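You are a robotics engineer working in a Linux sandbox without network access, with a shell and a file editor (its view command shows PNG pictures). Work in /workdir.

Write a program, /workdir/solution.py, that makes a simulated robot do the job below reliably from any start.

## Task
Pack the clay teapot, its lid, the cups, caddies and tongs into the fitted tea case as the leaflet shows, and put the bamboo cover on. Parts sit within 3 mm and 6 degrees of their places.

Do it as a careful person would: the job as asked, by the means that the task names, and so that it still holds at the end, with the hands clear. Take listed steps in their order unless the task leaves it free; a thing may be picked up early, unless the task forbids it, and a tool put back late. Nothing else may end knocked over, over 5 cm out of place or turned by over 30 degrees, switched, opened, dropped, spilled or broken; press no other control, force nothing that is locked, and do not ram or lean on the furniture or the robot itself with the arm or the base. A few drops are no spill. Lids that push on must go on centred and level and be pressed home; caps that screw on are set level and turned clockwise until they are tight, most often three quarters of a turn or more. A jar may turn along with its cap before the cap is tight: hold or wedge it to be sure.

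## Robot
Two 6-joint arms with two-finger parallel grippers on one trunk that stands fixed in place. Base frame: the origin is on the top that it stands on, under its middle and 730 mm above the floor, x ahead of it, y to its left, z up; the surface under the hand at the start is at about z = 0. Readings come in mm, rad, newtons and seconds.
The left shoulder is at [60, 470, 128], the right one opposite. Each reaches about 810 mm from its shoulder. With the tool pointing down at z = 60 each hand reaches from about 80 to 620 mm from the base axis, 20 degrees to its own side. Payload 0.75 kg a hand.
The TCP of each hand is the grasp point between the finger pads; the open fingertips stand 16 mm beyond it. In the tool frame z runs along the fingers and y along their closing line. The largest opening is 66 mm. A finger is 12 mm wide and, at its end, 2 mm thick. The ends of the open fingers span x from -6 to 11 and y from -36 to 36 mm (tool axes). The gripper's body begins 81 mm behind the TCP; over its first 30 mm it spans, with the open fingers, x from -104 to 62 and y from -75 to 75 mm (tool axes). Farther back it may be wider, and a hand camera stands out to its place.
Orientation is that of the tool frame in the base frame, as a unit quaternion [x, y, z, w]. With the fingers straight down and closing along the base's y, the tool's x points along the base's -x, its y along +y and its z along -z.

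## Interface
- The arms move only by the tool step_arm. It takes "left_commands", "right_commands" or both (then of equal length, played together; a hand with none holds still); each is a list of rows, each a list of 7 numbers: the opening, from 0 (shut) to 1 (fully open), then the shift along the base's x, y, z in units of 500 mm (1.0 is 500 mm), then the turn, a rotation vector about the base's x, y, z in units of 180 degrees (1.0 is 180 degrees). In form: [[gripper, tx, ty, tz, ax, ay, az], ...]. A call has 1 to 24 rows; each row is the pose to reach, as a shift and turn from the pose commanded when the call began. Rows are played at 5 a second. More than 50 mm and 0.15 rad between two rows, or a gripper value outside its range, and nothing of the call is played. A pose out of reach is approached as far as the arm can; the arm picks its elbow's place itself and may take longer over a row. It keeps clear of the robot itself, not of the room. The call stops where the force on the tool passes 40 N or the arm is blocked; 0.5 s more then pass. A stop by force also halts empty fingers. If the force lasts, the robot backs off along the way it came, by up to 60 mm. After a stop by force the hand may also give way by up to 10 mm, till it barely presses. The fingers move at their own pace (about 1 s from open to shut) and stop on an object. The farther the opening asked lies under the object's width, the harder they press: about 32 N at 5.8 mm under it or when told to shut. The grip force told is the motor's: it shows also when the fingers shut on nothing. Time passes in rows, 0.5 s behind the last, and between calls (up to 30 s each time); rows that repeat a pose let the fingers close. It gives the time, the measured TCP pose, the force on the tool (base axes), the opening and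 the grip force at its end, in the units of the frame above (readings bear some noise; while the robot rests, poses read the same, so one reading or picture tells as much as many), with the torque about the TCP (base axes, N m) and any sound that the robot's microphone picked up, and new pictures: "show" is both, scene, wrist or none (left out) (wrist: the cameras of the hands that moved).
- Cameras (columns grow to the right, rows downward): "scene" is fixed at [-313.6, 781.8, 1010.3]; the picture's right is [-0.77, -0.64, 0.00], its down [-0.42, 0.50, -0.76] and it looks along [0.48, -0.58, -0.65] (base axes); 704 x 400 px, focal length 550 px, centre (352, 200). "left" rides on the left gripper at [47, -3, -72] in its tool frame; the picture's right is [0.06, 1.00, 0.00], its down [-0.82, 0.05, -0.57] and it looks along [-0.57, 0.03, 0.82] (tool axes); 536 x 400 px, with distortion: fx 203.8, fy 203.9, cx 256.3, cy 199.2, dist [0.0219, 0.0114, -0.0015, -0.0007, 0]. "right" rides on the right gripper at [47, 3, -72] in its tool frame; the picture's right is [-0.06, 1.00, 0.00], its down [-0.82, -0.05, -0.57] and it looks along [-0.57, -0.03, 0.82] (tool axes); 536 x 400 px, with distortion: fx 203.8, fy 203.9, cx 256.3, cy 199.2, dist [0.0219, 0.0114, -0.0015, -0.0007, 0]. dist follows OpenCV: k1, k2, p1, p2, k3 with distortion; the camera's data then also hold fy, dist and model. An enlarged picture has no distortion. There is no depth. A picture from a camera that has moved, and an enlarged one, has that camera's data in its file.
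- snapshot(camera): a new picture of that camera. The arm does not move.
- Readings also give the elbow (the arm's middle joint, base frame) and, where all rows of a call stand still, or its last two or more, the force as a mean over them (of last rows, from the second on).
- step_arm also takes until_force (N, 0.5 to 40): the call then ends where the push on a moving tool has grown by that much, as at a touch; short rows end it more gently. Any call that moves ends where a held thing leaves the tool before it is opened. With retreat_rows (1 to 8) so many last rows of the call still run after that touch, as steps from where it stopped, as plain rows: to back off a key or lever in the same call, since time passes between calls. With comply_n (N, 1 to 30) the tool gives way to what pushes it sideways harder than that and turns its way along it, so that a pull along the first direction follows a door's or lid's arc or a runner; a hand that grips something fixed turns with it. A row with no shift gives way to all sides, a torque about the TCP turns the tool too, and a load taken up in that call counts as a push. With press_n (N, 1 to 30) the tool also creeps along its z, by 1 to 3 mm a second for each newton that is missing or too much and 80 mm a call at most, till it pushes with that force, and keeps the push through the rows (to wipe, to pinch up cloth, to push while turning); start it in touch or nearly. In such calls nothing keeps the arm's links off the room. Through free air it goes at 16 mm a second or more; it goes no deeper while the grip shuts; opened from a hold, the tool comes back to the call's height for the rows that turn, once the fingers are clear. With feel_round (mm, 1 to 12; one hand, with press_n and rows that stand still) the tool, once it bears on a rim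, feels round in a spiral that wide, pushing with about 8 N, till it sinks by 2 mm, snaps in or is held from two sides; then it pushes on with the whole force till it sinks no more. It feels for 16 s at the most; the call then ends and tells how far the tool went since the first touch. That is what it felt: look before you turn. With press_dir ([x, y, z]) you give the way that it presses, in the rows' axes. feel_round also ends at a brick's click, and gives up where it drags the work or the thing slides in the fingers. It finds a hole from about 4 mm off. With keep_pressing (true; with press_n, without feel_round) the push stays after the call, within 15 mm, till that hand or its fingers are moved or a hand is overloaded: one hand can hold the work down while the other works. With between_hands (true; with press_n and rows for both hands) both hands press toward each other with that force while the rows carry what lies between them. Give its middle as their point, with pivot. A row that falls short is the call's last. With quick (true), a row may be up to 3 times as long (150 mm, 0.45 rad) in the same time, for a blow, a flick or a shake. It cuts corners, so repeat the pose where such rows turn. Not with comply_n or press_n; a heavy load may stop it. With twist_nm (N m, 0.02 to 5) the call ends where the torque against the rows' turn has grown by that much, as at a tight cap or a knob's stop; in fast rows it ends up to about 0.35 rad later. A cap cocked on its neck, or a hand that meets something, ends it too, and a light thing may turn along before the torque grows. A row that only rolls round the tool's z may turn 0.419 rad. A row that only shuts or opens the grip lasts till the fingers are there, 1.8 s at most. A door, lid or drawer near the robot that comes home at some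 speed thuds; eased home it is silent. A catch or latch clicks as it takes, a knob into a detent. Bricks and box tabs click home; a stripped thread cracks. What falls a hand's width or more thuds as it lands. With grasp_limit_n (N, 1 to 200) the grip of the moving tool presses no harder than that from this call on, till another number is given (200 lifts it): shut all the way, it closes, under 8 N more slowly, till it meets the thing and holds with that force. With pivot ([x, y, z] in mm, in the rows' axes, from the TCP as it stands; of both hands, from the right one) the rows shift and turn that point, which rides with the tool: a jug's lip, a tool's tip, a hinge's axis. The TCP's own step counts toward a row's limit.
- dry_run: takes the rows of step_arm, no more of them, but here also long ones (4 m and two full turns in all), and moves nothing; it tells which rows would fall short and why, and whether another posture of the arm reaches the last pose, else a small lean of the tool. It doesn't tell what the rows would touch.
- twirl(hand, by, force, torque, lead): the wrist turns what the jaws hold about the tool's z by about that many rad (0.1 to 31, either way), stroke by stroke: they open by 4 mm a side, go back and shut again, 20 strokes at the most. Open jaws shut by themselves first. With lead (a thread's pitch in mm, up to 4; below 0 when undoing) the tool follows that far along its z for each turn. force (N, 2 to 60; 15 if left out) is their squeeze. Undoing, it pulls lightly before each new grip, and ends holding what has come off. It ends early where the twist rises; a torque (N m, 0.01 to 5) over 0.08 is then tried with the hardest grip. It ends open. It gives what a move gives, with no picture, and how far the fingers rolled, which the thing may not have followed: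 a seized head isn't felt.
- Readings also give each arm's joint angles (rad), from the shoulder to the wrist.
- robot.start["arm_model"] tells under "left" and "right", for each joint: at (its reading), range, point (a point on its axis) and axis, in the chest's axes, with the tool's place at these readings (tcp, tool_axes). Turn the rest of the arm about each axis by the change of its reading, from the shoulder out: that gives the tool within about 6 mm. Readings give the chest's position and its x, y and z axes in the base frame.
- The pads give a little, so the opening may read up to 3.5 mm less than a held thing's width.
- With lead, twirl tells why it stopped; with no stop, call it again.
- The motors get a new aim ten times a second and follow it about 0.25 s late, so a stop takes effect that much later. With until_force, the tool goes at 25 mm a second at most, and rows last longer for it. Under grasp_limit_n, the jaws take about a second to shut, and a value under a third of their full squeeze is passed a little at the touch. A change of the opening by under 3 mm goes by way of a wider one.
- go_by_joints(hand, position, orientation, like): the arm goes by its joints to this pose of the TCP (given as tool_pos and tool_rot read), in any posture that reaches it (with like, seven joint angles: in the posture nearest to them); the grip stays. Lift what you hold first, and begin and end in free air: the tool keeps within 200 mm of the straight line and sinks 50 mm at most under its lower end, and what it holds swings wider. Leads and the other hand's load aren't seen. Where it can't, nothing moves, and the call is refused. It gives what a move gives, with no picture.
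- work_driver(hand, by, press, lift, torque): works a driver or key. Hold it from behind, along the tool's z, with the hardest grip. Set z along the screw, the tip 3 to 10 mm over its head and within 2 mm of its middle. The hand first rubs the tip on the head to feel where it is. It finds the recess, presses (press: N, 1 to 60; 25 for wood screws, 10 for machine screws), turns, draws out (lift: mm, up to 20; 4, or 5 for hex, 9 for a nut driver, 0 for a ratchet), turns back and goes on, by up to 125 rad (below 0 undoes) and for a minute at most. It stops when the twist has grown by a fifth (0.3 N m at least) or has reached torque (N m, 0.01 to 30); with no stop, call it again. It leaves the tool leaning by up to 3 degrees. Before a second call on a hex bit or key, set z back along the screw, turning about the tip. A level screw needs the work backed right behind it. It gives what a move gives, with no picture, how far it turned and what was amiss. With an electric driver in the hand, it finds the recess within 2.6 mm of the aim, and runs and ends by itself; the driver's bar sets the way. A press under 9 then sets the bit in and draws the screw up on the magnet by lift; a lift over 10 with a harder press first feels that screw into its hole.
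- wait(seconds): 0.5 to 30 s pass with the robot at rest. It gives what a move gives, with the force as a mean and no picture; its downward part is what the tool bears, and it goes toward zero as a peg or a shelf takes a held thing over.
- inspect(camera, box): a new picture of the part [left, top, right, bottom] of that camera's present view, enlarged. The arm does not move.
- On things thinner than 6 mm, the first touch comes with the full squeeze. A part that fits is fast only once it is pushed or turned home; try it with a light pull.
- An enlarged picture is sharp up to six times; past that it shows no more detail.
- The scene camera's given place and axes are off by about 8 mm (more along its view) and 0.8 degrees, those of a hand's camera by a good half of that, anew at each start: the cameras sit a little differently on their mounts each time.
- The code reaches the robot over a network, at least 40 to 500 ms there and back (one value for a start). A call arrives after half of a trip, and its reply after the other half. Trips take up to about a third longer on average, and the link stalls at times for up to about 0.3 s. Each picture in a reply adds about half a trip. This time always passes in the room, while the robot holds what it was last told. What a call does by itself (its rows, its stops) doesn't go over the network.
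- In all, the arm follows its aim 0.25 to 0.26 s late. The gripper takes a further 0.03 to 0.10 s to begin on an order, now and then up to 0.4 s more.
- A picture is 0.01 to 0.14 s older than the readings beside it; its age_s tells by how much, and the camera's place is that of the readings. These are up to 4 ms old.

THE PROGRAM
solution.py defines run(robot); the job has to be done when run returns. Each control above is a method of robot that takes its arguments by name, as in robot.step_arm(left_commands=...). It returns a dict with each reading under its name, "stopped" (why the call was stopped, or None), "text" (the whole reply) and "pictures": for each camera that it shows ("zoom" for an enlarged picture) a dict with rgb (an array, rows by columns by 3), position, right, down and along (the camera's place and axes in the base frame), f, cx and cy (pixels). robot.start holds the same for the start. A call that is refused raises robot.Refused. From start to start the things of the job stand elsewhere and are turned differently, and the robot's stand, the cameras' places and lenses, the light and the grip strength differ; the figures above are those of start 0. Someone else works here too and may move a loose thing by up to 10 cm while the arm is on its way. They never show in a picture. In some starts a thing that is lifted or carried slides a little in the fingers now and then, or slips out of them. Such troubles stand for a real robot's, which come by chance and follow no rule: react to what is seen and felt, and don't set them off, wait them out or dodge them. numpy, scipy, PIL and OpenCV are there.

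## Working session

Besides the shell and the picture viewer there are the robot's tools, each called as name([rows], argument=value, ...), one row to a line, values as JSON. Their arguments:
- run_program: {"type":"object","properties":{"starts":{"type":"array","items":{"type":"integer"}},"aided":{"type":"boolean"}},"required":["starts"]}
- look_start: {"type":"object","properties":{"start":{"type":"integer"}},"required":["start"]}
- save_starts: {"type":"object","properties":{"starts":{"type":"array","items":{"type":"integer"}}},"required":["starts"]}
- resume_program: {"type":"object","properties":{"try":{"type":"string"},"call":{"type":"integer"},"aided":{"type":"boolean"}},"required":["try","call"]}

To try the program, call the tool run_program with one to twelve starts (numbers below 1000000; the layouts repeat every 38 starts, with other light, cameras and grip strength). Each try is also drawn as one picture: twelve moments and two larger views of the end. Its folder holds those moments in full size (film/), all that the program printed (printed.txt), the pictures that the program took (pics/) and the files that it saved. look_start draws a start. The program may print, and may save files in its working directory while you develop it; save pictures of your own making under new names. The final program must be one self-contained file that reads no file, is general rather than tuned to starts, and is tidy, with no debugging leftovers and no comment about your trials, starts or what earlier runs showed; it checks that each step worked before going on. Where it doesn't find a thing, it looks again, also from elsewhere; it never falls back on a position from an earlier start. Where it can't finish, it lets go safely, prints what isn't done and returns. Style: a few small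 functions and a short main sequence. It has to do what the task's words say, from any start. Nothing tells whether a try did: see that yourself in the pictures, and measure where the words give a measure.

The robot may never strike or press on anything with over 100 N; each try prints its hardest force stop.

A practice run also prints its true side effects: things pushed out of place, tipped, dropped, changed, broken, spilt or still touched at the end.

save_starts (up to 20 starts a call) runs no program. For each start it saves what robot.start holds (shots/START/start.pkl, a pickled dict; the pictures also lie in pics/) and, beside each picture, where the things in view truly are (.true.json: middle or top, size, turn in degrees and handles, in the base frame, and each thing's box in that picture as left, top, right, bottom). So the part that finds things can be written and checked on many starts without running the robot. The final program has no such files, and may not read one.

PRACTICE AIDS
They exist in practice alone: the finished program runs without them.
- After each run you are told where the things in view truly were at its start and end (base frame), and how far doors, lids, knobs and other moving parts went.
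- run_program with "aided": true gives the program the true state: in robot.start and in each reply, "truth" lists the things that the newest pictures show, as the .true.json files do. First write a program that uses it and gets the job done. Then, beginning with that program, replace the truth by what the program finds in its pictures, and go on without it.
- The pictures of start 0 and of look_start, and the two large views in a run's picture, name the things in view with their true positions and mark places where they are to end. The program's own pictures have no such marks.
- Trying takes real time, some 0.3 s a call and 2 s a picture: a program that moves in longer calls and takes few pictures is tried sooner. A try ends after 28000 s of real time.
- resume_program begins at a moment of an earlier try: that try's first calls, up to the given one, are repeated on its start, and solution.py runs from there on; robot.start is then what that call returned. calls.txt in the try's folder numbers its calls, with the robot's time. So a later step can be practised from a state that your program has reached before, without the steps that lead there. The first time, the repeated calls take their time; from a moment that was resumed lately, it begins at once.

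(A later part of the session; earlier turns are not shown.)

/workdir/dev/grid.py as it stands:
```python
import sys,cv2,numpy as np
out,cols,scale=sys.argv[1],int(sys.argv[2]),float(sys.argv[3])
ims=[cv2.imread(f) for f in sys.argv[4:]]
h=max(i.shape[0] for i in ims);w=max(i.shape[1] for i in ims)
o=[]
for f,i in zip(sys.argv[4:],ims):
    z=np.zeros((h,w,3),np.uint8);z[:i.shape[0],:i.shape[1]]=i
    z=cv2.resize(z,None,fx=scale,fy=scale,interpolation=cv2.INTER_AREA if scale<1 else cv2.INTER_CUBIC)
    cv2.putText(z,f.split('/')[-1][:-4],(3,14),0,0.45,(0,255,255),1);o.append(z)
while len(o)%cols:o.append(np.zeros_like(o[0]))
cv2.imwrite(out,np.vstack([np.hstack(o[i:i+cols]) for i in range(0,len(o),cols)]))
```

```bash
cd /workdir; ls runs/005_start1; head -62 runs/005_start1/printed.txt | cut -c1-170; P=runs/005_start1/pics; python3 dev/grid.py dev/a.png 3 1 $(ls $P/*.png | sed -n '4,15p')
```

```text
calls.txt
film
film.png
log.pkl
pics
printed.txt
solution.py
 1.4 [250.2, -429.0, 301.3] [0.11 0.11 0.11] [8.5, 1.5, 7.0] 66.0 [0.209, -0.508, 0.0, 1.801, 0.002, 1.848, 0.208]
time: 1.4
left_tool_pos: [289.7, 10.5, 214.5]
left_tool_rot: [0.001, 1.0, 0.007, -0.003]
left_ft_force: [3.3, -5.4, 3.6]
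left_ft_torque: [-0.01, 0.1, -0.04]
left_grip_width: 66.0
left_gripper_force: 0.1
left_joint angles: [1.108, 0.648, 0.0, 0.644, 0.0, 1.866, 1.105]
left_elbow: [162.0, 266.1, 330.8]
right_tool_pos: [250.2, -429.0, 301.3]
right_tool_rot: [-0.001, 1.0, 0.001, -0.001]
right_ft_force: [8.5, 1.5, 7.0]
right_ft_torque: [0.08, -0.3, -0.03]
right_grip_width: 66.0
right_gripper_force: 0.2
right_joint angles: [0.209, -0.508, 0.0, 1.801, 0.002, 1.848, 0.208]
right_elbow: [-31.9, -489.1, 419.1]
right joints allow a turn about the tool's z of: [2.793, -3.142]
chest position: [0.1, -0.1, 128.1]
chest axes: [[1.0, 0.0, 0.0], [0.0, 1.0, 0.0], [0.0, 0.0, 1.0]]
go 2.5 [290.8, -7.3, 223.1] [-0.34 -0.11 -0.11] [0.8, 0.6, 2.4] 66.0 [1.121, 0.846, 0.0, 0.236, 0.0, 2.054, 1.117]
fix 3.3 [290.4, -8.1, 222.4] [-0.34 -0.23 -0.23] [1.6, -1.1, 3.6] 66.0 [1.122, 0.846, 0.0, 0.241, 0.0, 2.049, 1.119]
fix 4.1 [290.3, -9.6, 214.4] [ 0.46  0.23 -0.23] [1.7, -3.9, 1.0] 66.0 [1.124, 0.855, 0.0, 0.253, 0.0, 2.042, 1.119]
fix 5.0 [289.8, -9.7, 216.1] [ 0.23  0.11 -0.23] [-1.4, 5.9, -3.5] 66.0 [1.124, 0.848, 0.0, 0.262, 0.0, 2.037, 1.121]
grip 5.8 [289.4, -9.7, 217.2] [ 0.11  0.   -0.23] [-1.6, 4.9, -2.8] 66.0 [1.124, 0.848, 0.0, 0.257, 0.0, 2.04, 1.121]
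grip 7.2 [288.9, -8.6, 221.9] [-0.23 -0.11 -0.23] [-2.8, 6.4, -0.4] 44.0 [1.124, 0.848, 0.0, 0.237, 0.0, 2.053, 1.121]
grip 8.6 [288.7, -8.3, 222.0] [-0.11 -0.11 -0.23] [-1.8, 4.7, 1.0] 22.0 [1.126, 0.852, 0.0, 0.229, 0.0, 2.058, 1.121]
grip 10.0 [288.4, -8.8, 222.1] [-0.23  0.   -0.34] [-1.6, 3.4, 1.0] 0.0 [1.126, 0.853, 0.0, 0.225, 0.002, 2.059, 1.121]
grip 12.0 [288.7, -9.0, 222.1] [-0.23 -0.11  0.11] [-0.9, 2.5, 1.9] 66.0 [1.126, 0.86, 0.0, 0.211, 0.002, 2.065, 1.126]
step01 13.2 [288.7, -9.1, 222.0] [-0.23 -0.11  0.11] [-0.9, 2.1, 2.6] 66.0 [1.126, 0.86, 0.0, 0.211, 0.002, 2.065, 1.126]
step01 14.0 [289.4, -9.8, 217.7] [0.11 0.11 0.11] [-0.5, -1.2, 1.0] 66.0 [1.126, 0.871, 0.0, 0.208, 0.002, 2.065, 1.126]
step01 14.8 [290.5, -11.7, 199.3] [2.06 1.03 0.11] [2.3, -6.7, -3.2] 66.0 [1.124, 0.892, 0.0, 0.236, 0.002, 2.054, 1.126]
step01 15.7 [291.9, -11.7, 201.3] [1.49 0.69 0.11] [5.4, -12.3, 1.1] 66.0 [1.122, 0.867, 0.0, 0.276, 0.002, 2.026, 1.124]
step01 16.5 [292.7, -11.1, 201.3] [1.49 0.69 0.11] [6.7, -14.3, 2.1] 66.0 [1.121, 0.855, 0.0, 0.298, 0.002, 2.016, 1.121]
step01 17.4 [293.1, -11.1, 200.6] [1.38 0.69 0.11] [0.9, -2.5, -4.1] 66.0 [1.119, 0.855, 0.0, 0.302, 0.002, 2.012, 1.121]
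step0-1 18.2 [293.2, -11.0, 201.0] [1.38 0.69 0.11] [4.8, -12.0, 1.0] 66.0 [1.119, 0.853, 0.0, 0.304, 0.002, 2.011, 1.121]
step0-1 19.1 [292.6, -9.6, 213.8] [0.23 0.11 0.11] [0.3, -1.4, 1.1] 66.0 [1.119, 0.853, 0.0, 0.257, 0.0, 2.035, 1.121]
step0-1 19.9 [292.5, -10.0, 209.6] [0.69 0.46 0.11] [5.0, -8.0, 1.9] 66.0 [1.119, 0.855, 0.0, 0.269, 0.0, 2.032, 1.121]
step0-1 20.7 [292.4, -10.3, 201.2] [1.49 0.69 0.11] [8.1, -17.5, 3.8] 66.0 [1.121, 0.841, 0.0, 0.328, 0.002, 2.002, 1.121]
step0-1 21.5 [291.2, -10.6, 208.6] [0.8  0.46 0.  ] [-1.5, 4.5, -4.3] 66.0 [1.122, 0.845, 0.0, 0.293, 0.0, 2.019, 1.122]
step0-1 22.3 [290.3, -11.1, 208.9] [0.69 0.34 0.  ] [-0.8, 3.2, -3.7] 66.0 [1.124, 0.845, 0.0, 0.291, 0.0, 2.019, 1.124]
step11 23.2 [289.8, -10.9, 202.3] [1.38 0.69 0.  ] [8.3, -16.4, 4.2] 66.0 [1.124, 0.834, 0.0, 0.335, 0.0, 1.998, 1.124]
step11 24.0 [289.7, -10.6, 202.6] [1.38 0.69 0.  ] [9.9, -19.2, 5.7] 66.0 [1.124, 0.824, 0.0, 0.358, 0.0, 1.988, 1.124]
step11 24.8 [289.2, -9.8, 202.8] [1.49 0.69 0.  ] [9.8, -21.1, 5.8] 66.0 [1.124, 0.813, 0.0, 0.375, 0.0, 1.981, 1.124]
step11 25.6 [289.0, -8.9, 202.7] [1.38 0.69 0.  ] [10.6, -22.2, 7.4] 66.0 [1.124, 0.796, 0.0, 0.412, 0.002, 1.963, 1.126]
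step11 26.4 [289.0, -8.8, 202.9] [1.38 0.69 0.11] [9.8, -20.5, 6.2] 66.0 [1.124, 0.794, 0.0, 0.414, 0.0, 1.962, 1.126]
step11 27.3 [288.5, -7.3, 203.4] [1.38 0.69 0.11] [10.6, -24.2, 8.8] 66.0 [1.124, 0.778, 0.0, 0.442, 0.0, 1.95, 1.126]
step1-1 28.1 [288.6, -7.2, 203.5] [1.38 0.69 0.11] [10.2, -23.1, 7.0] 66.0 [1.124, 0.777, 0.0, 0.442, 0.0, 1.95, 1.126]
step1-1 28.9 [288.7, -7.3, 203.8] [1.26 0.57 0.11] [-1.4, 0.3, -5.2] 66.0 [1.124, 0.778, 0.0, 0.438, 0.0, 1.951, 1.126]
step1-1 29.8 [288.9, -8.0, 210.0] [0.69 0.34 0.11] [-4.6, 9.2, -7.4] 66.0 [1.124, 0.784, 0.0, 0.408, 0.0, 1.963, 1.124]
step1-1 30.6 [289.1, -7.8, 213.9] [0.34 0.11 0.11] [-5.0, 11.4, -6.2] 66.0 [1.124, 0.785, 0.0, 0.389, 0.0, 1.972, 1.124]
step1-1 31.4 [289.0, -8.0, 219.5] [-0.23 -0.23  0.11] [-7.3, 15.6, -6.9] 66.0 [1.124, 0.792, 0.0, 0.356, 0.0, 1.988, 1.124]
step1-1 32.2 [289.6, -8.9, 220.6] [-0.46 -0.23  0.11] [-6.2, 13.7, -4.7] 66.0 [1.124, 0.81, 0.0, 0.318, 0.0, 2.005, 1.124]
step21 33.1 [289.4, -8.3, 222.3] [-0.46 -0.23 -0.  ] [-5.7, 11.7, -3.6] 66.0 [1.124, 0.817, 0.0, 0.3, 0.0, 2.018, 1.124]
step21 33.9 [289.4, -8.4, 222.3] [-0.46 -0.23 -0.  ] [-2.5, 6.6, -1.6] 66.0 [1.124, 0.817, 0.0, 0.3, 0.0, 2.018, 1.124]
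step21 34.8 [289.2, -8.0, 223.2] [-0.46 -0.23 -0.  ] [-4.0, 10.3, -3.0] 66.0 [1.124, 0.822, 0.0, 0.284, 0.0, 2.028, 1.124]
step21 35.6 [288.8, -7.9, 224.3] [-0.46 -0.34 -0.  ] [-4.1, 8.8, -3.1] 66.0 [1.124, 0.827, 0.0, 0.271, 0.0, 2.035, 1.124]
step21 36.4 [288.8, -8.0, 224.4] [-0.46 -0.34 -0.  ] [-4.3, 8.5, -2.8] 66.0 [1.124, 0.827, 0.0, 0.269, 0.0, 2.037, 1.124]
step21 37.3 [288.6, -7.7, 225.3] [-0.46 -0.34 -0.  ] [-3.5, 7.5, -1.0] 66.0 [1.124, 0.834, 0.0, 0.251, 0.0, 2.047, 1.124]
step2-1 38.1 [288.8, -7.7, 224.3] [-0.34 -0.23 -0.  ] [1.1, -0.8, 3.2] 66.0 [1.124, 0.841, 0.0, 0.241, 0.0, 2.053, 1.124]
step2-1 38.9 [289.3, -9.2, 214.5] [0.57 0.34 0.  ] [3.3, -5.7, 2.3] 66.0 [1.124, 0.85, 0.0, 0.262, 0.0, 2.042, 1.124]
```

View /workdir/dev/a.png

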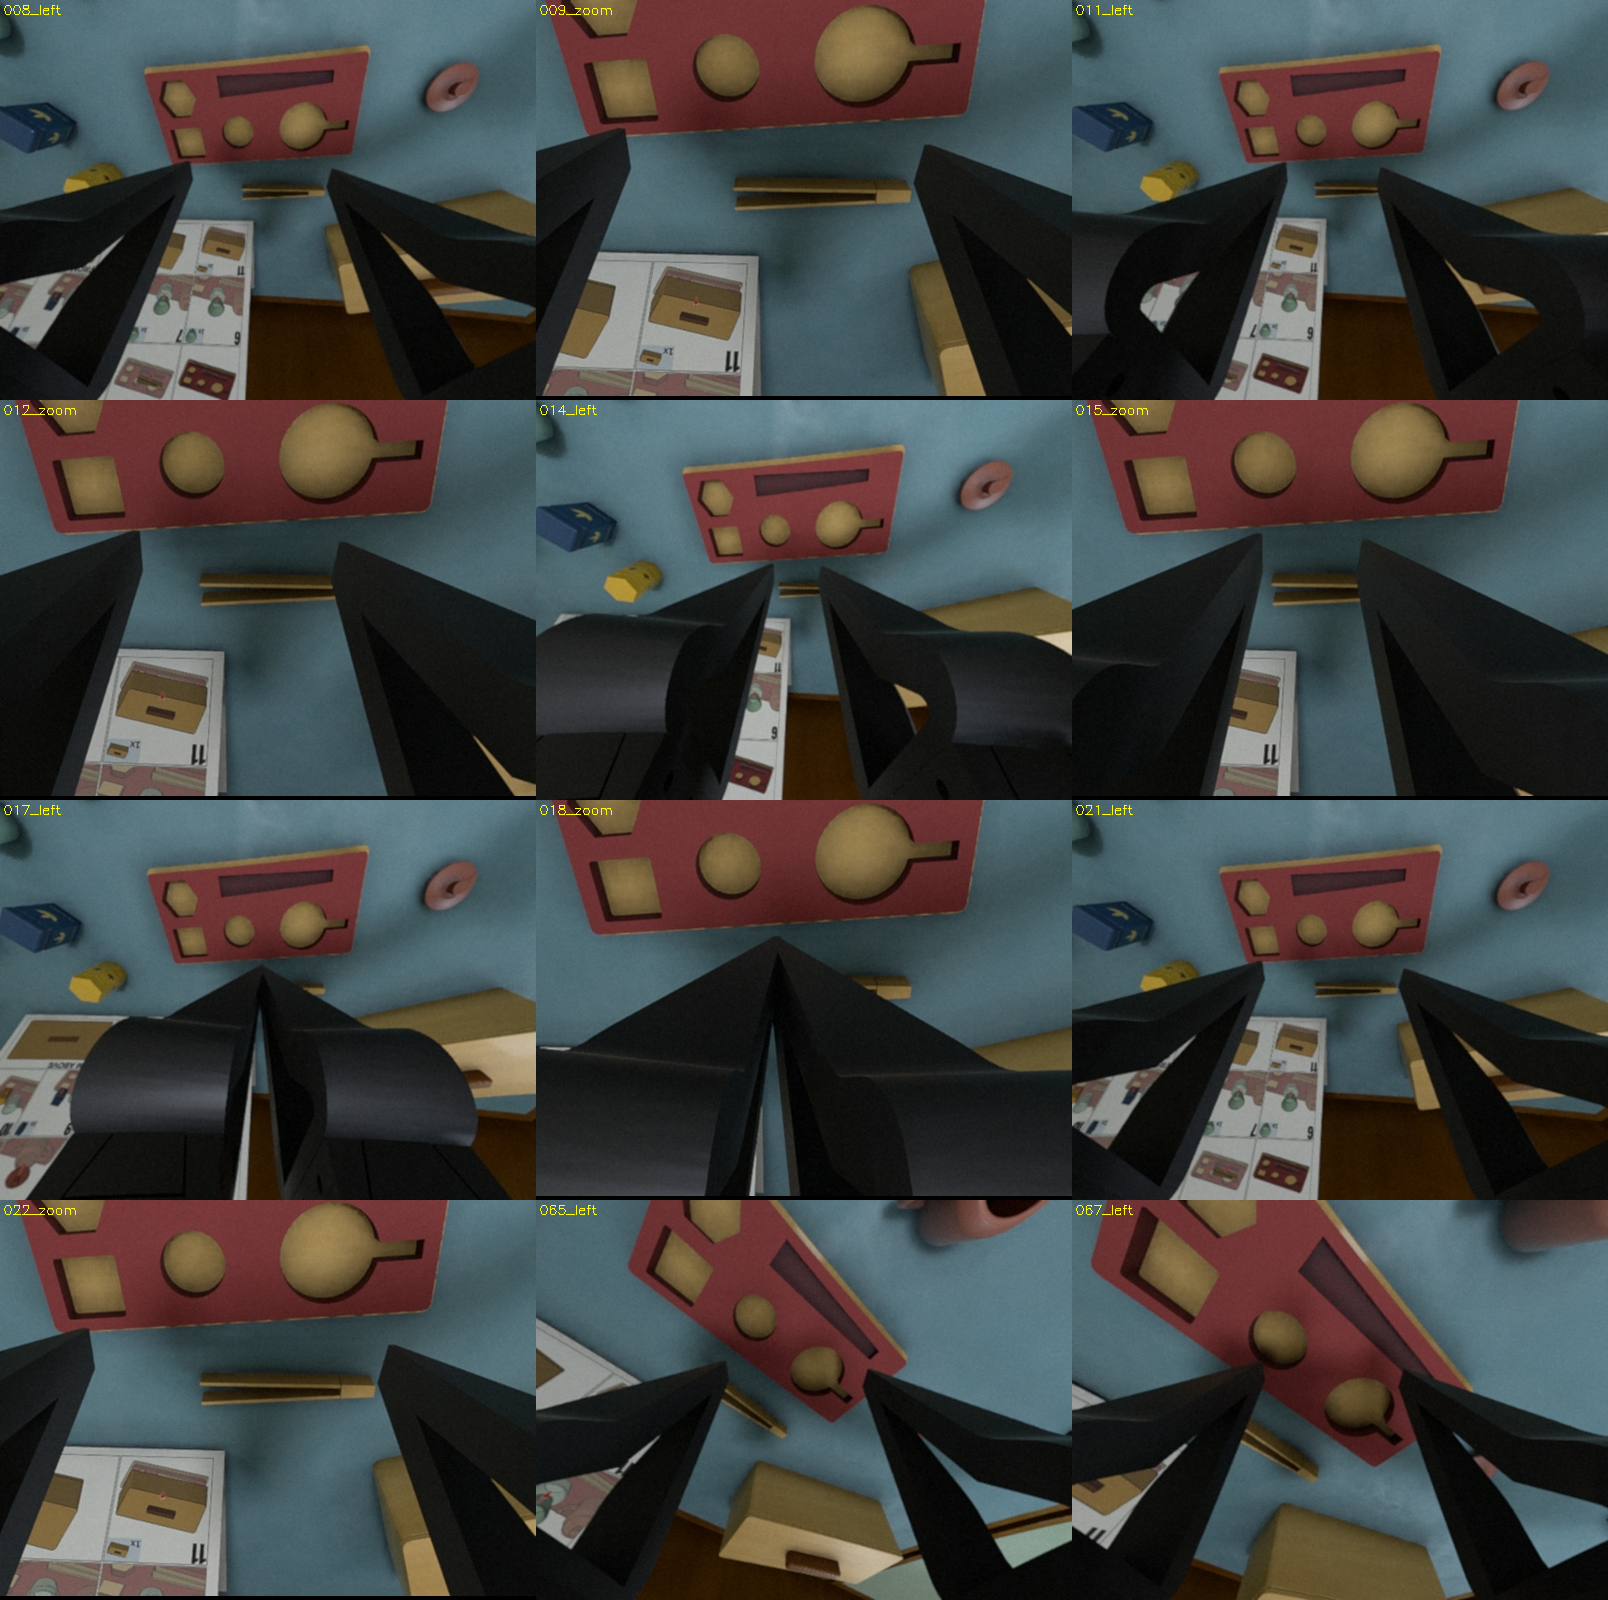

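```bash
cd /workdir; cat > dev/kin.py <<'E'
import numpy as np
from scipy.spatial.transform import Rotation as Ro
def pose(R=np.eye(3),p=(0,0,0)):
    T=np.eye(4);T[:3,:3]=R;T[:3,3]=p;return T
def rotm(v): return Ro.from_rotvec(v).as_matrix()
class Kin:
    def __init__(s,start,side):
        m=start['arm_model'][side];k=[0,1,3,4,5,6];s.k=k
        s.at=np.array(m['at'])[k];s.rng=np.array(m['range'])[k];s.pt=np.array(m['point'])[k]+[0,0,128];s.ax=np.array(m['axis'])[k]
        s.ax/=np.linalg.norm(s.ax,axis=1)[:,None]
        s.T0=pose(Ro.from_matrix(np.array(m['tool_axes']).T).as_matrix(),np.array(m['tcp'])+[0,0,128])
    def fk(s,q,full=False):
        T=np.eye(4);A=[];P=[]
        for a,p,d in zip(s.ax,s.pt,q-s.at):
            A.append(T[:3,:3]@a);P.append(T[:3,:3]@p+T[:3,3])
            R=rotm(a*d);T=T@pose(R,p-R@p)
        T=T@s.T0
        if not full: return T
        A=np.array(A);P=np.array(P)
        return T,np.vstack([np.cross(A,T[:3,3]-P).T,A.T]),A,P
    def ik(s,G,q):
        q=q.copy()
        for i in range(60):
            T,J,_,_=s.fk(q,True)
            e=np.r_[G[:3,3]-T[:3,3],200*Ro.from_matrix(G[:3,:3]@T[:3,:3].T).as_rotvec()]
            if np.linalg.norm(e)<1e-3:break
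            J=J.copy();J[3:]*=200
            d=np.linalg.solve(J.T@J+10*np.eye(6),J.T@e);q+=d*min(1,0.3/np.abs(d).max())
            q=np.clip(q,*s.rng.T)
        return q
def tool(r,side): return pose(Ro.from_quat(r[side+'_tool_rot']).as_matrix(),r[side+'_tool_pos'])
def joints(r,side): return np.array(r[side+'_joint angles'])[[0,1,3,4,5,6]]
E
cat > dev/an1.py <<'E'
import pickle,sys;from kin import *
np.set_printoptions(precision=1,suppress=True,linewidth=200)
D=pickle.load(open(sys.argv[1],'rb'))
for side in('left','right'):
    K=Kin(D['start'],side);C=tool(D['start'],side)
    T,J,A,P=K.fk(np.zeros(6),True)
    with np.printoptions(precision=3): print(T,A,P,K.rng)
    if side=='left':continue
    qp=joints(D['start'],side)
    for l in D['log']:
        if l['kind']!='move' or l['side']!=side:continue
        C=pose(rotm(l['w'])@C[:3,:3],C[:3,3]+l['d'])
        q=joints(l['r'],side);T=tool(l['r'],side);F=K.fk(q)
        qc=K.ik(C,q)
        print('fk',F[:3,3]-T[:3,3],'err',T[:3,3]-C[:3,3],'cmd-q',((qc-q)*1e3).round(),'dq',((q-qp)*1e3).round());qp=q
E
cd dev; python3 an1.py ../runs/005_start1/log.pkl
```

```text
[[  1.      0.001  -0.001 119.567]
 [ -0.001   1.      0.    469.976]
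 [  0.001  -0.      1.    927.762]
 [  0.      0.      0.      1.   ]] [[ 0.  0. -1.]
 [-0.  1.  0.]
 [-0.  1. -0.]
 [-0.  0. -1.]
 [-0.  1. -0.]
 [-0. -0. -1.]] [[ 60.    470.     80.   ]
 [ 60.    470.    128.   ]
 [119.522 470.009 427.986]
 [119.552 470.007 627.98 ]
 [119.585 470.028 728.041]
 [119.652 470.01  832.753]] [[-3.054  3.054]
 [-1.815  1.222]
 [ 0.035  3.107]
 [-3.054  3.054]
 [-1.833  2.199]
 [-3.054  3.054]]
[[   1.      -0.001   -0.001  119.489]
 [   0.001    1.       0.    -469.96 ]
 [   0.001   -0.       1.     927.841]
 [   0.       0.       0.       1.   ]] [[ 0.  0.  1.]
 [ 0.  1.  0.]
 [ 0.  1. -0.]
 [-0. -0.  1.]
 [ 0.  1. -0.]
 [-0.  0.  1.]] [[  60.    -470.      80.   ]
 [  60.    -470.     128.   ]
 [ 119.595 -469.984  428.063]
 [ 119.577 -470.006  628.016]
 [ 119.579 -470.046  728.031]
 [ 119.639 -469.995  832.837]] [[-3.054  3.054]
 [-1.815  1.222]
 [ 0.035  3.107]
 [-3.054  3.054]
 [-1.833  2.199]
 [-3.054  3.054]]
fk [ 0.3 -0.2  0.3] err [0.2 1.  1.3] cmd-q [-2. -2.  7. -2. -3. -1.] dq [-428. -340.  344.    2.  -14. -426.]
fk [-0.2  0.4 -0.3] err [-1.8 -2.6 -2.4] cmd-q [ -2.  14. -34.   3.  13.  -1.] dq [  891.  1107. -1078.    -5.   -19.   888.]
fk [-0.5 -0.1 -0.1] err [-0.5 -1.4 -4.9] cmd-q [ -3.   2. -21.   8.   5.   2.] dq [  1.   7. -16.   0.   7.   0.]
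fk [-0.2  0.1  0.2] err [ 0.1  0.1 -7.1] cmd-q [ -4. -10.  -7.   9.   0.  -0.] dq [ 0.  0. -2.  3.  0.  7.]
fk [ 0.1  0.  -0.7] err [  0.7   2.1 -13.7] cmd-q [ -4. -24.  -7.  10.   5.  -5.] dq [  0.   0.  18.   0. -14.   0.]
fk [ 0.1 -0.1  0.2] err [  0.6   2.  -13.8] cmd-q [ -4. -22.  -8.  10.   5.  -5.] dq [ 0. -2.  1.  0.  0.  0.]
fk [ 0.1 -0.1  0.1] err [  0.6   2.  -13.7] cmd-q [ -4. -22.  -8.  10.   5.  -5.] dq [0. 0. 0. 0. 0. 0.]
fk [ 0.2 -0.  -0.1] err [  0.5   1.9 -13.5] cmd-q [ -4. -22.  -8.  10.   5.  -5.] dq [0. 0. 0. 0. 0. 0.]
fk [ 0.1 -0.4 -0.4] err [  0.4   1.9 -13.2] cmd-q [ -4. -22.  -8.  10.   3.  -5.] dq [0. 0. 0. 0. 2. 0.]
fk [ 0.4 -0.2  0.7] err [  0.5   1.8 -13.3] cmd-q [ -4. -20.  -8.  12.   5.  -5.] dq [ 0. -2.  0. -2. -2.  0.]
fk [ 0.5 -0.1 -0.3] err [ -0.5   1.8 -13.3] cmd-q [ -6. -19. -13.  12.   7.  -6.] dq [0. 2. 0. 0. 0. 0.]
fk [ 0.5 -0.2 -0.4] err [ -1.6   1.7 -12.9] cmd-q [ -8. -16. -17.  12.   7.  -8.] dq [ 0.  0. -1.  0.  2.  0.]
fk [-0.3  0.1 -0.3] err [ -1.4   1.1 -11.9] cmd-q [ -9. -13. -18.  12.   6. -10.] dq [-1.  0. -4.  0.  3.  0.]
fk [0.4 0.3 0.1] err [ -2.1   0.6 -11.7] cmd-q [ -8. -10. -22.  12.   9. -10.] dq [-2.  0. -2.  0.  0. -2.]
fk [-0.   0.1 -0.6] err [ -2.6   0.9 -10.7] cmd-q [-10.  -7. -26.  12.  11. -11.] dq [ 0.  0. -1.  0.  0.  0.]
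fk [ 0.2 -0.  -0.2] err [-2.8  0.9 -9.4] cmd-q [-10.  -4. -26.  12.  11. -12.] dq [-2.  0. -6.  0.  2. -1.]
fk [ 0.1 -0.  -0.3] err [-1.7  0.9 -9.3] cmd-q [ -8.  -7. -20.  12.   9.  -8.] dq [ 0.  0.  0.  0.  0. -2.]
fk [ 0.1  0.1 -0.4] err [-0.7  0.8 -9.2] cmd-q [ -6. -10. -15.  12.   7.  -7.] dq [0. 0. 0. 0. 0. 0.]
fk [ 0.1  0.1 -0.4] err [ 0.3  0.8 -9.2] cmd-q [ -5. -13. -10.  12.   4.  -5.] dq [0. 0. 0. 0. 0. 0.]
fk [ 0.4 -0.1  0.2] err [ 0.9  0.7 -9.9] cmd-q [ -3. -14.  -8.  12.   4.  -3.] dq [ 0. -2.  4.  0. -2.  0.]
fk [-0.4  0.1  0.2] err [  0.7   1.1 -11.4] cmd-q [ -5. -17.  -8.  12.   3.  -3.] dq [ 4.  0.  5.  0. -1.  2.]
fk [-0.   0.3 -0.3] err [  1.3   0.8 -12.9] cmd-q [ -3. -20. -10.  12.   5.  -2.] dq [ 0.  0.  7.  0. -4.  0.]
fk [ 0.4  0.1 -0.2] err [  0.8  -0.  -12.1] cmd-q [ -3. -15. -17.  12.   7.  -2.] dq [ 0.  0. -3.  0.  2.  1.]
fk [-0.1  0.2  0. ] err [  0.8  -1.  -11.8] cmd-q [ -3.  -9. -25.  12.   9.  -1.] dq [ 1.  0. -2.  0.  2.  0.]
fk [ 0.8 -0.4  0.3] err [ 0.2 -1.  -8.6] cmd-q [ -2.  -3. -23.  12.   9.  -2.] dq [  0.   0. -12.   0.   5.   2.]
fk [-0.2  0.1  0.2] err [ 0.3 -1.9 -5.9] cmd-q [ -3.   3. -25.  12.   8.  -1.] dq [ 2.  0. -9.  0.  5.  0.]
fk [-0.2  0.1 -0. ] err [-0.1 -1.6 -2.6] cmd-q [ -2.   7. -22.   7.   9.   0.] dq [  0.   2. -14.   5.   4.   0.]
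fk [-0.3 -0.1 -0.2] err [-0.1 -2.5 -2.4] cmd-q [ -1.  13. -33.   7.  13.   1.] dq [0. 0. 0. 0. 1. 0.]
fk [-0.1  0.1 -0.7] err [-0.1 -1.4 -2.4] cmd-q [ -2.   5. -20.   7.   8.   0.] dq [ 0.  2. -2.  0.  0.  0.]
fk [-0.2 -0.1 -0.1] err [-0.1 -0.4 -2.5] cmd-q [ -3.   1. -11.   7.   4.  -1.] dq [ 0. -2.  2.  0. -1.  0.]
fk [-0.1  0.3  0.2] err [-0.2  0.2 -4.9] cmd-q [-4. -5. -7.  7.  4. -2.] dq [ 0.  0.  7.  0. -4.  0.]
fk [-0.2  0.1 -0.5] err [-0.4  0.9 -7.1] cmd-q [ -5. -11.  -7.   7.   2.  -3.] dq [ 0.  0. 10.  0. -3.  0.]
fk [-0.4  0.  -0.4] err [-0.4  1.5 -8.3] cmd-q [ -6. -17.  -1.   7.  -2.  -4.] dq [0. 0. 4. 0. 0. 0.]
fk [ 0.2 -0.2  0.6] err [  0.1   1.6 -11.8] cmd-q [ -3. -20.  -3.   7.  -0.  -5.] dq [-3. -2. 12.  0. -6.  0.]
fk [ 0.1 -0.1  0.6] err [  0.2   1.5 -12.8] cmd-q [ -3. -18. -10.   7.   4.  -5.] dq [0. 0. 0. 0. 0. 0.]
fk [0.2 0.  0.5] err [  0.1   1.4 -13.7] cmd-q [ -3. -17. -16.   7.   9.  -5.] dq [0. 0. 0. 0. 0. 0.]
fk [ 0.3 -0.  -0.7] err [ -0.2   1.  -11.9] cmd-q [ -3. -17. -14.   7.   5.  -5.] dq [ 0.  2. -9.  0.  9.  0.]
fk [ 0.3 -0.1 -0.8] err [ -0.3   0.8 -12.5] cmd-q [ -3. -15. -20.   7.   8.  -4.] dq [ 0.  0. -1.  0.  2.  0.]
fk [ 0.2  0.  -0.5] err [ -0.3   0.6 -11.8] cmd-q [ -3. -13. -20.   7.   8.  -4.] dq [ 0.  0. -7.  0.  5.  0.]
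fk [0.2 0.2 0.1] err [-0.2  0.6 -9.6] cmd-q [ -3. -11. -14.   7.   6.  -4.] dq [  0.   0. -13.   0.   7.   0.]
fk [ 0.  -0.2 -0.4] err [-0.2  0.6 -8.1] cmd-q [ -3. -13.  -7.   7.  -1.  -4.] dq [0. 0. 0. 0. 2. 0.]
fk [-0.  -0.3  0.1] err [ 0.1  1.2 -9.2] cmd-q [ -3. -13.  -9.   7.   3.  -4.] dq [ 0. -2.  9.  0. -9.  0.]
fk [ 0.2  0.1 -0.1] err [  0.    1.1 -11.5] cmd-q [ -3. -15. -14.   7.   7.  -5.] dq [ 0.  0. 12.  0. -9.  0.]
fk [ 0.2 -0.   0. ] err [  0.1   1.4 -10.6] cmd-q [ -3. -17.  -7.   7.   3.  -5.] dq [ 0.  0.  0.  0. -1.  0.]
fk [ 0.2  0.1 -0.6] err [  0.1   1.2 -11. ] cmd-q [ -3. -18.  -8.   7.   2.  -5.] dq [ 0.  0.  7.  0. -4.  0.]
fk [0.2 0.1 0.6] err [  0.3   1.6 -10.2] cmd-q [ -3. -18.  -1.   7.   1.  -5.] dq [ 0. -2.  0.  0. -3.  0.]
fk [ 0.1 -0.2  0.2] err [  0.    0.6 -16.7] cmd-q [ -5. -40.  12.  11. -15.   5.] dq [   8.  -36.  311.  -24. -253.  775.]
fk [-0.   0.2  0.5] err [ -2.2  -1.9 -13.5] cmd-q [-10. -29.   5.  19. -15.  -4.] dq [  -3.   -9.  183.   14. -203.   12.]
fk [-0.  -0.  -0.5] err [-1.5 -6.2 -4.7] cmd-q [ -5.  20. -52.  17.  20.  -5.] dq [ 101.   86. -265.    5.  155.  108.]
fk [-0.   0.2 -0.4] err [ -1.9   0.4 -15.8] cmd-q [-10. -33.  -0.  15.  -0. -14.] dq [-185. -166.  349.    7. -127. -193.]
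fk [ 0.5 -0.4 -0. ] err [-0.3 -4.  -4.4] cmd-q [  1.   9. -30.   8.  11.  -9.] dq [  61.   54. -267.   21.  182. -714.]
fk [-0.   0.1  0.4] err [-3.3 -1.3  3.6] cmd-q [ -7.  17. -15.   5.   4.  -7.] dq [  25.   33.  155.  -23. -196.    5.]
fk [ 0.1  0.1 -0.3] err [-1.3 -3.7 -3.6] cmd-q [ -2.  13. -36.   6.  17.   6.] dq [  97.  131. -277.   -3.  169.   98.]
fk [ 0.1 -0.2 -0.4] err [ -2.2   1.  -16.5] cmd-q [ -7. -33.  -3.   7.   4.  -8.] dq [-183. -224.  405.    0. -164. -168.]
fk [ 0.  -0.1  0.1] err [-0.6 -3.6 -3.2] cmd-q [  3.   9. -25.  -2.   8. -10.] dq [  61.   56. -283.   28.  191. -715.]
fk [0.1 0.1 0.1] err [-0.5 -2.8  2.4] cmd-q [  6.  16. -19. -12.   9.   2.] dq [  14.   37.  164.  -16. -206.   -9.]
fk [-0.1  0.2  0.6] err [-1.6 -4.4 -4.5] cmd-q [  3.  19. -46.  -8.  23.   5.] dq [ 115.  131. -290.  -14.  185.  117.]
fk [0.1 0.2 0. ] err [ -2.3   0.9 -15.2] cmd-q [ -3. -32.   1.  -5.  -0.   0.] dq [-188. -224.  400.   -1. -163. -182.]
fk [ 0.5 -0.3  0.1] err [ 0.4 -3.2 -2.5] cmd-q [ 8.  1. -9. -8. -5.  1.] dq [  57.   56. -272.   29.  177. -717.]
fk [-0.4  0.2  0.2] err [-1.  -1.4  4.5] cmd-q [  4.   8.   3. -15. -13.   8.] dq [  23.   40.  152.  -21. -187.    4.]
fk [-0.8 -0.1 -0.4] err [-1.5 -4.1 -4.6] cmd-q [  3.  14. -41. -13.  18.  12.] dq [ 107.  119. -253.   -7.  152.  108.]
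fk [-0.1 -0.1  0.3] err [ -0.8   0.4 -16.6] cmd-q [  2. -40.   9. -10. -10.   5.] dq [-191. -211.  370.    0. -137. -177.]
fk [-0.3  0.  -0.5] err [-0.7 -3.  -3.2] cmd-q [  6.  -5.  -3. -11. -14.  -6.] dq [  67.   47. -261.   30.  166. -712.]
fk [-0.2  0.3 -0.1] err [-2.5 -2.9  2.7] cmd-q [  5.   6.  -2. -18. -17.   4.] dq [  15.   39.  159.  -21. -192.   -5.]
fk [-0.   0.2  0.1] err [-3.5 -5.1 -4.2] cmd-q [  3.  12. -36. -17.   7.  11.] dq [ 109.  125. -277.   -9.  168.  107.]
fk [ 0.3 -0.5 -0.2] err [ -1.9   2.1 -16.8] cmd-q [  0. -52.  27. -12. -28.   0.] dq [-191. -199.  363.    0. -136. -173.]
fk [ 0.2 -0.5  0. ] err [ 0.  -2.3 -3. ] cmd-q [  5. -17.  19.  -5. -34.  -8.] dq [  61.   35. -248.   32.  164. -719.]
fk [-0.2  0.2  0.4] err [ 2.  -2.   2.3] cmd-q [  8. -10.  26.  -9. -36.  10.] dq [  16.   45.  152.  -27. -194.   -6.]
fk [-0.2  0.  -0.4] err [ 0.5 -5.  -4.6] cmd-q [  7.  -4.  -9.  -9. -13.  11.] dq [ 115.  116. -260.   -6.  164.  121.]
fk [-0.1  0.1 -0. ] err [ -1.1  -1.  -16.7] cmd-q [ -1. -46.  17.  -1. -27.   1.] dq [-188. -215.  385.    0. -150. -182.]
fk [-0.3  0.1  0.2] err [-0.7 -1.9 -8. ] cmd-q [  7. -30.  44. -20. -12.  70.] dq [   91.   284. -1021.   -41.   712.  1562.]
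fk [-0.1 -0.3 -0.2] err [ 3.5 -0.4 -7. ] cmd-q [ 11.  -1. -24.  -4.  29.  81.] dq [ -898. -1239.  1500.    37.  -251.   763.]
```

```bash
cd /workdir; python3 dev/grid.py dev/a.png 6 0.5 $(for s in $(seq 0 17); do echo shots/$s/pics/000_left.png shots/$s/pics/000_right.png; done); python3 dev/grid.py dev/b.png 6 0.5 $(for s in $(seq 18 37); do echo shots/$s/pics/000_left.png shots/$s/pics/000_right.png; done)
```

```text
(no output)
```

View /workdir/dev/a.png

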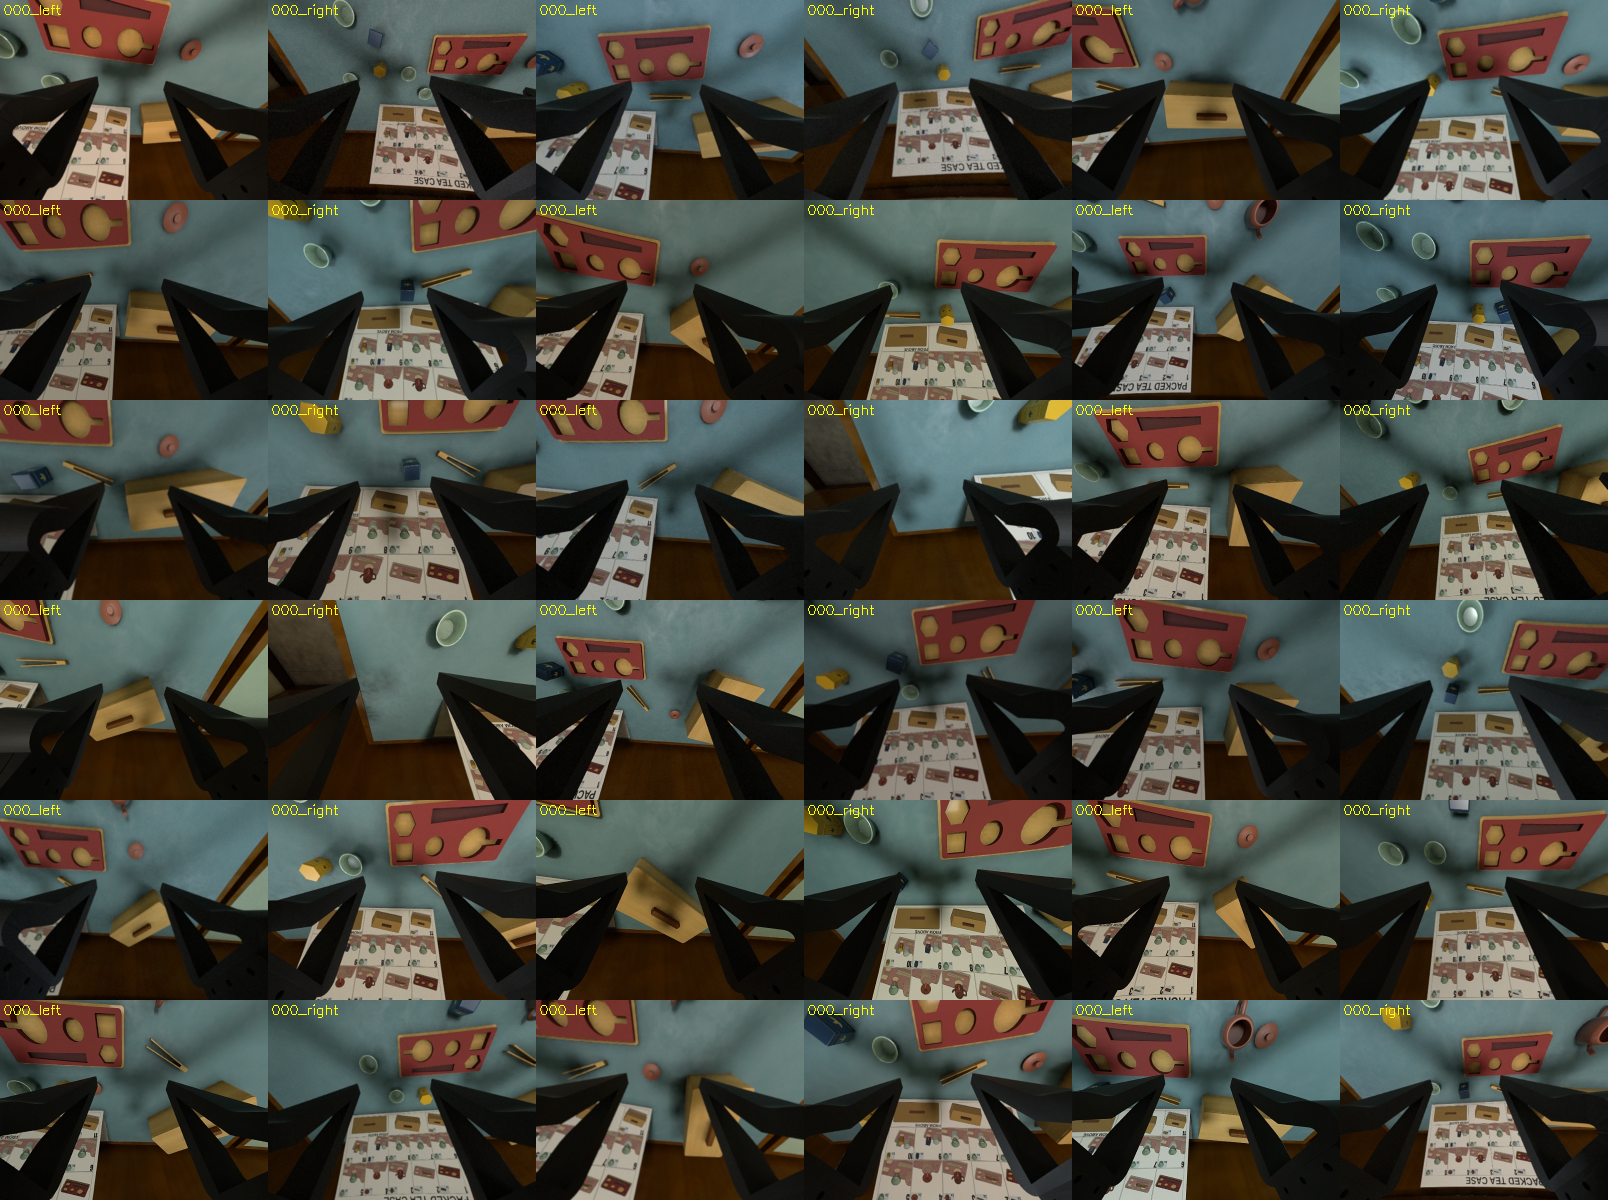

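```bash
cd /workdir/dev; cat > rect.py <<'E'
import json,cv2,numpy as np
from kin import *
c=json.load(open('../runs/004_start1/pics/007_zoom.json'));im=cv2.imread('../runs/004_start1/pics/007_zoom.png')
T=pose(rotm([0,0,np.radians(-84)]),[290,-18,0])
s=5
X,Y=np.meshgrid(np.arange(-150,150,1/s),np.arange(80,-80,-1/s))
P=np.stack([X,Y,X*0+24],-1)@T[:3,:3].T+T[:3,3]-c['position']
u=P@c['right']/(P@c['along'])*c['f']+c['cx'];v=P@c['down']/(P@c['along'])*c['f']+c['cy']
o=cv2.remap(im,u.astype('f'),v.astype('f'),cv2.INTER_CUBIC)
o=cv2.convertScaleAbs(o,alpha=1.5)
for x in range(-150,150,10):
    for y in range(-80,81,10): cv2.circle(o,((x+150)*s,(80-y)*s),2 if x%50 or y%50 else 4,(255,255,255),-1)
cv2.imwrite('a.png',o)
E
python3 rect.py
```

```text
(no output)
```

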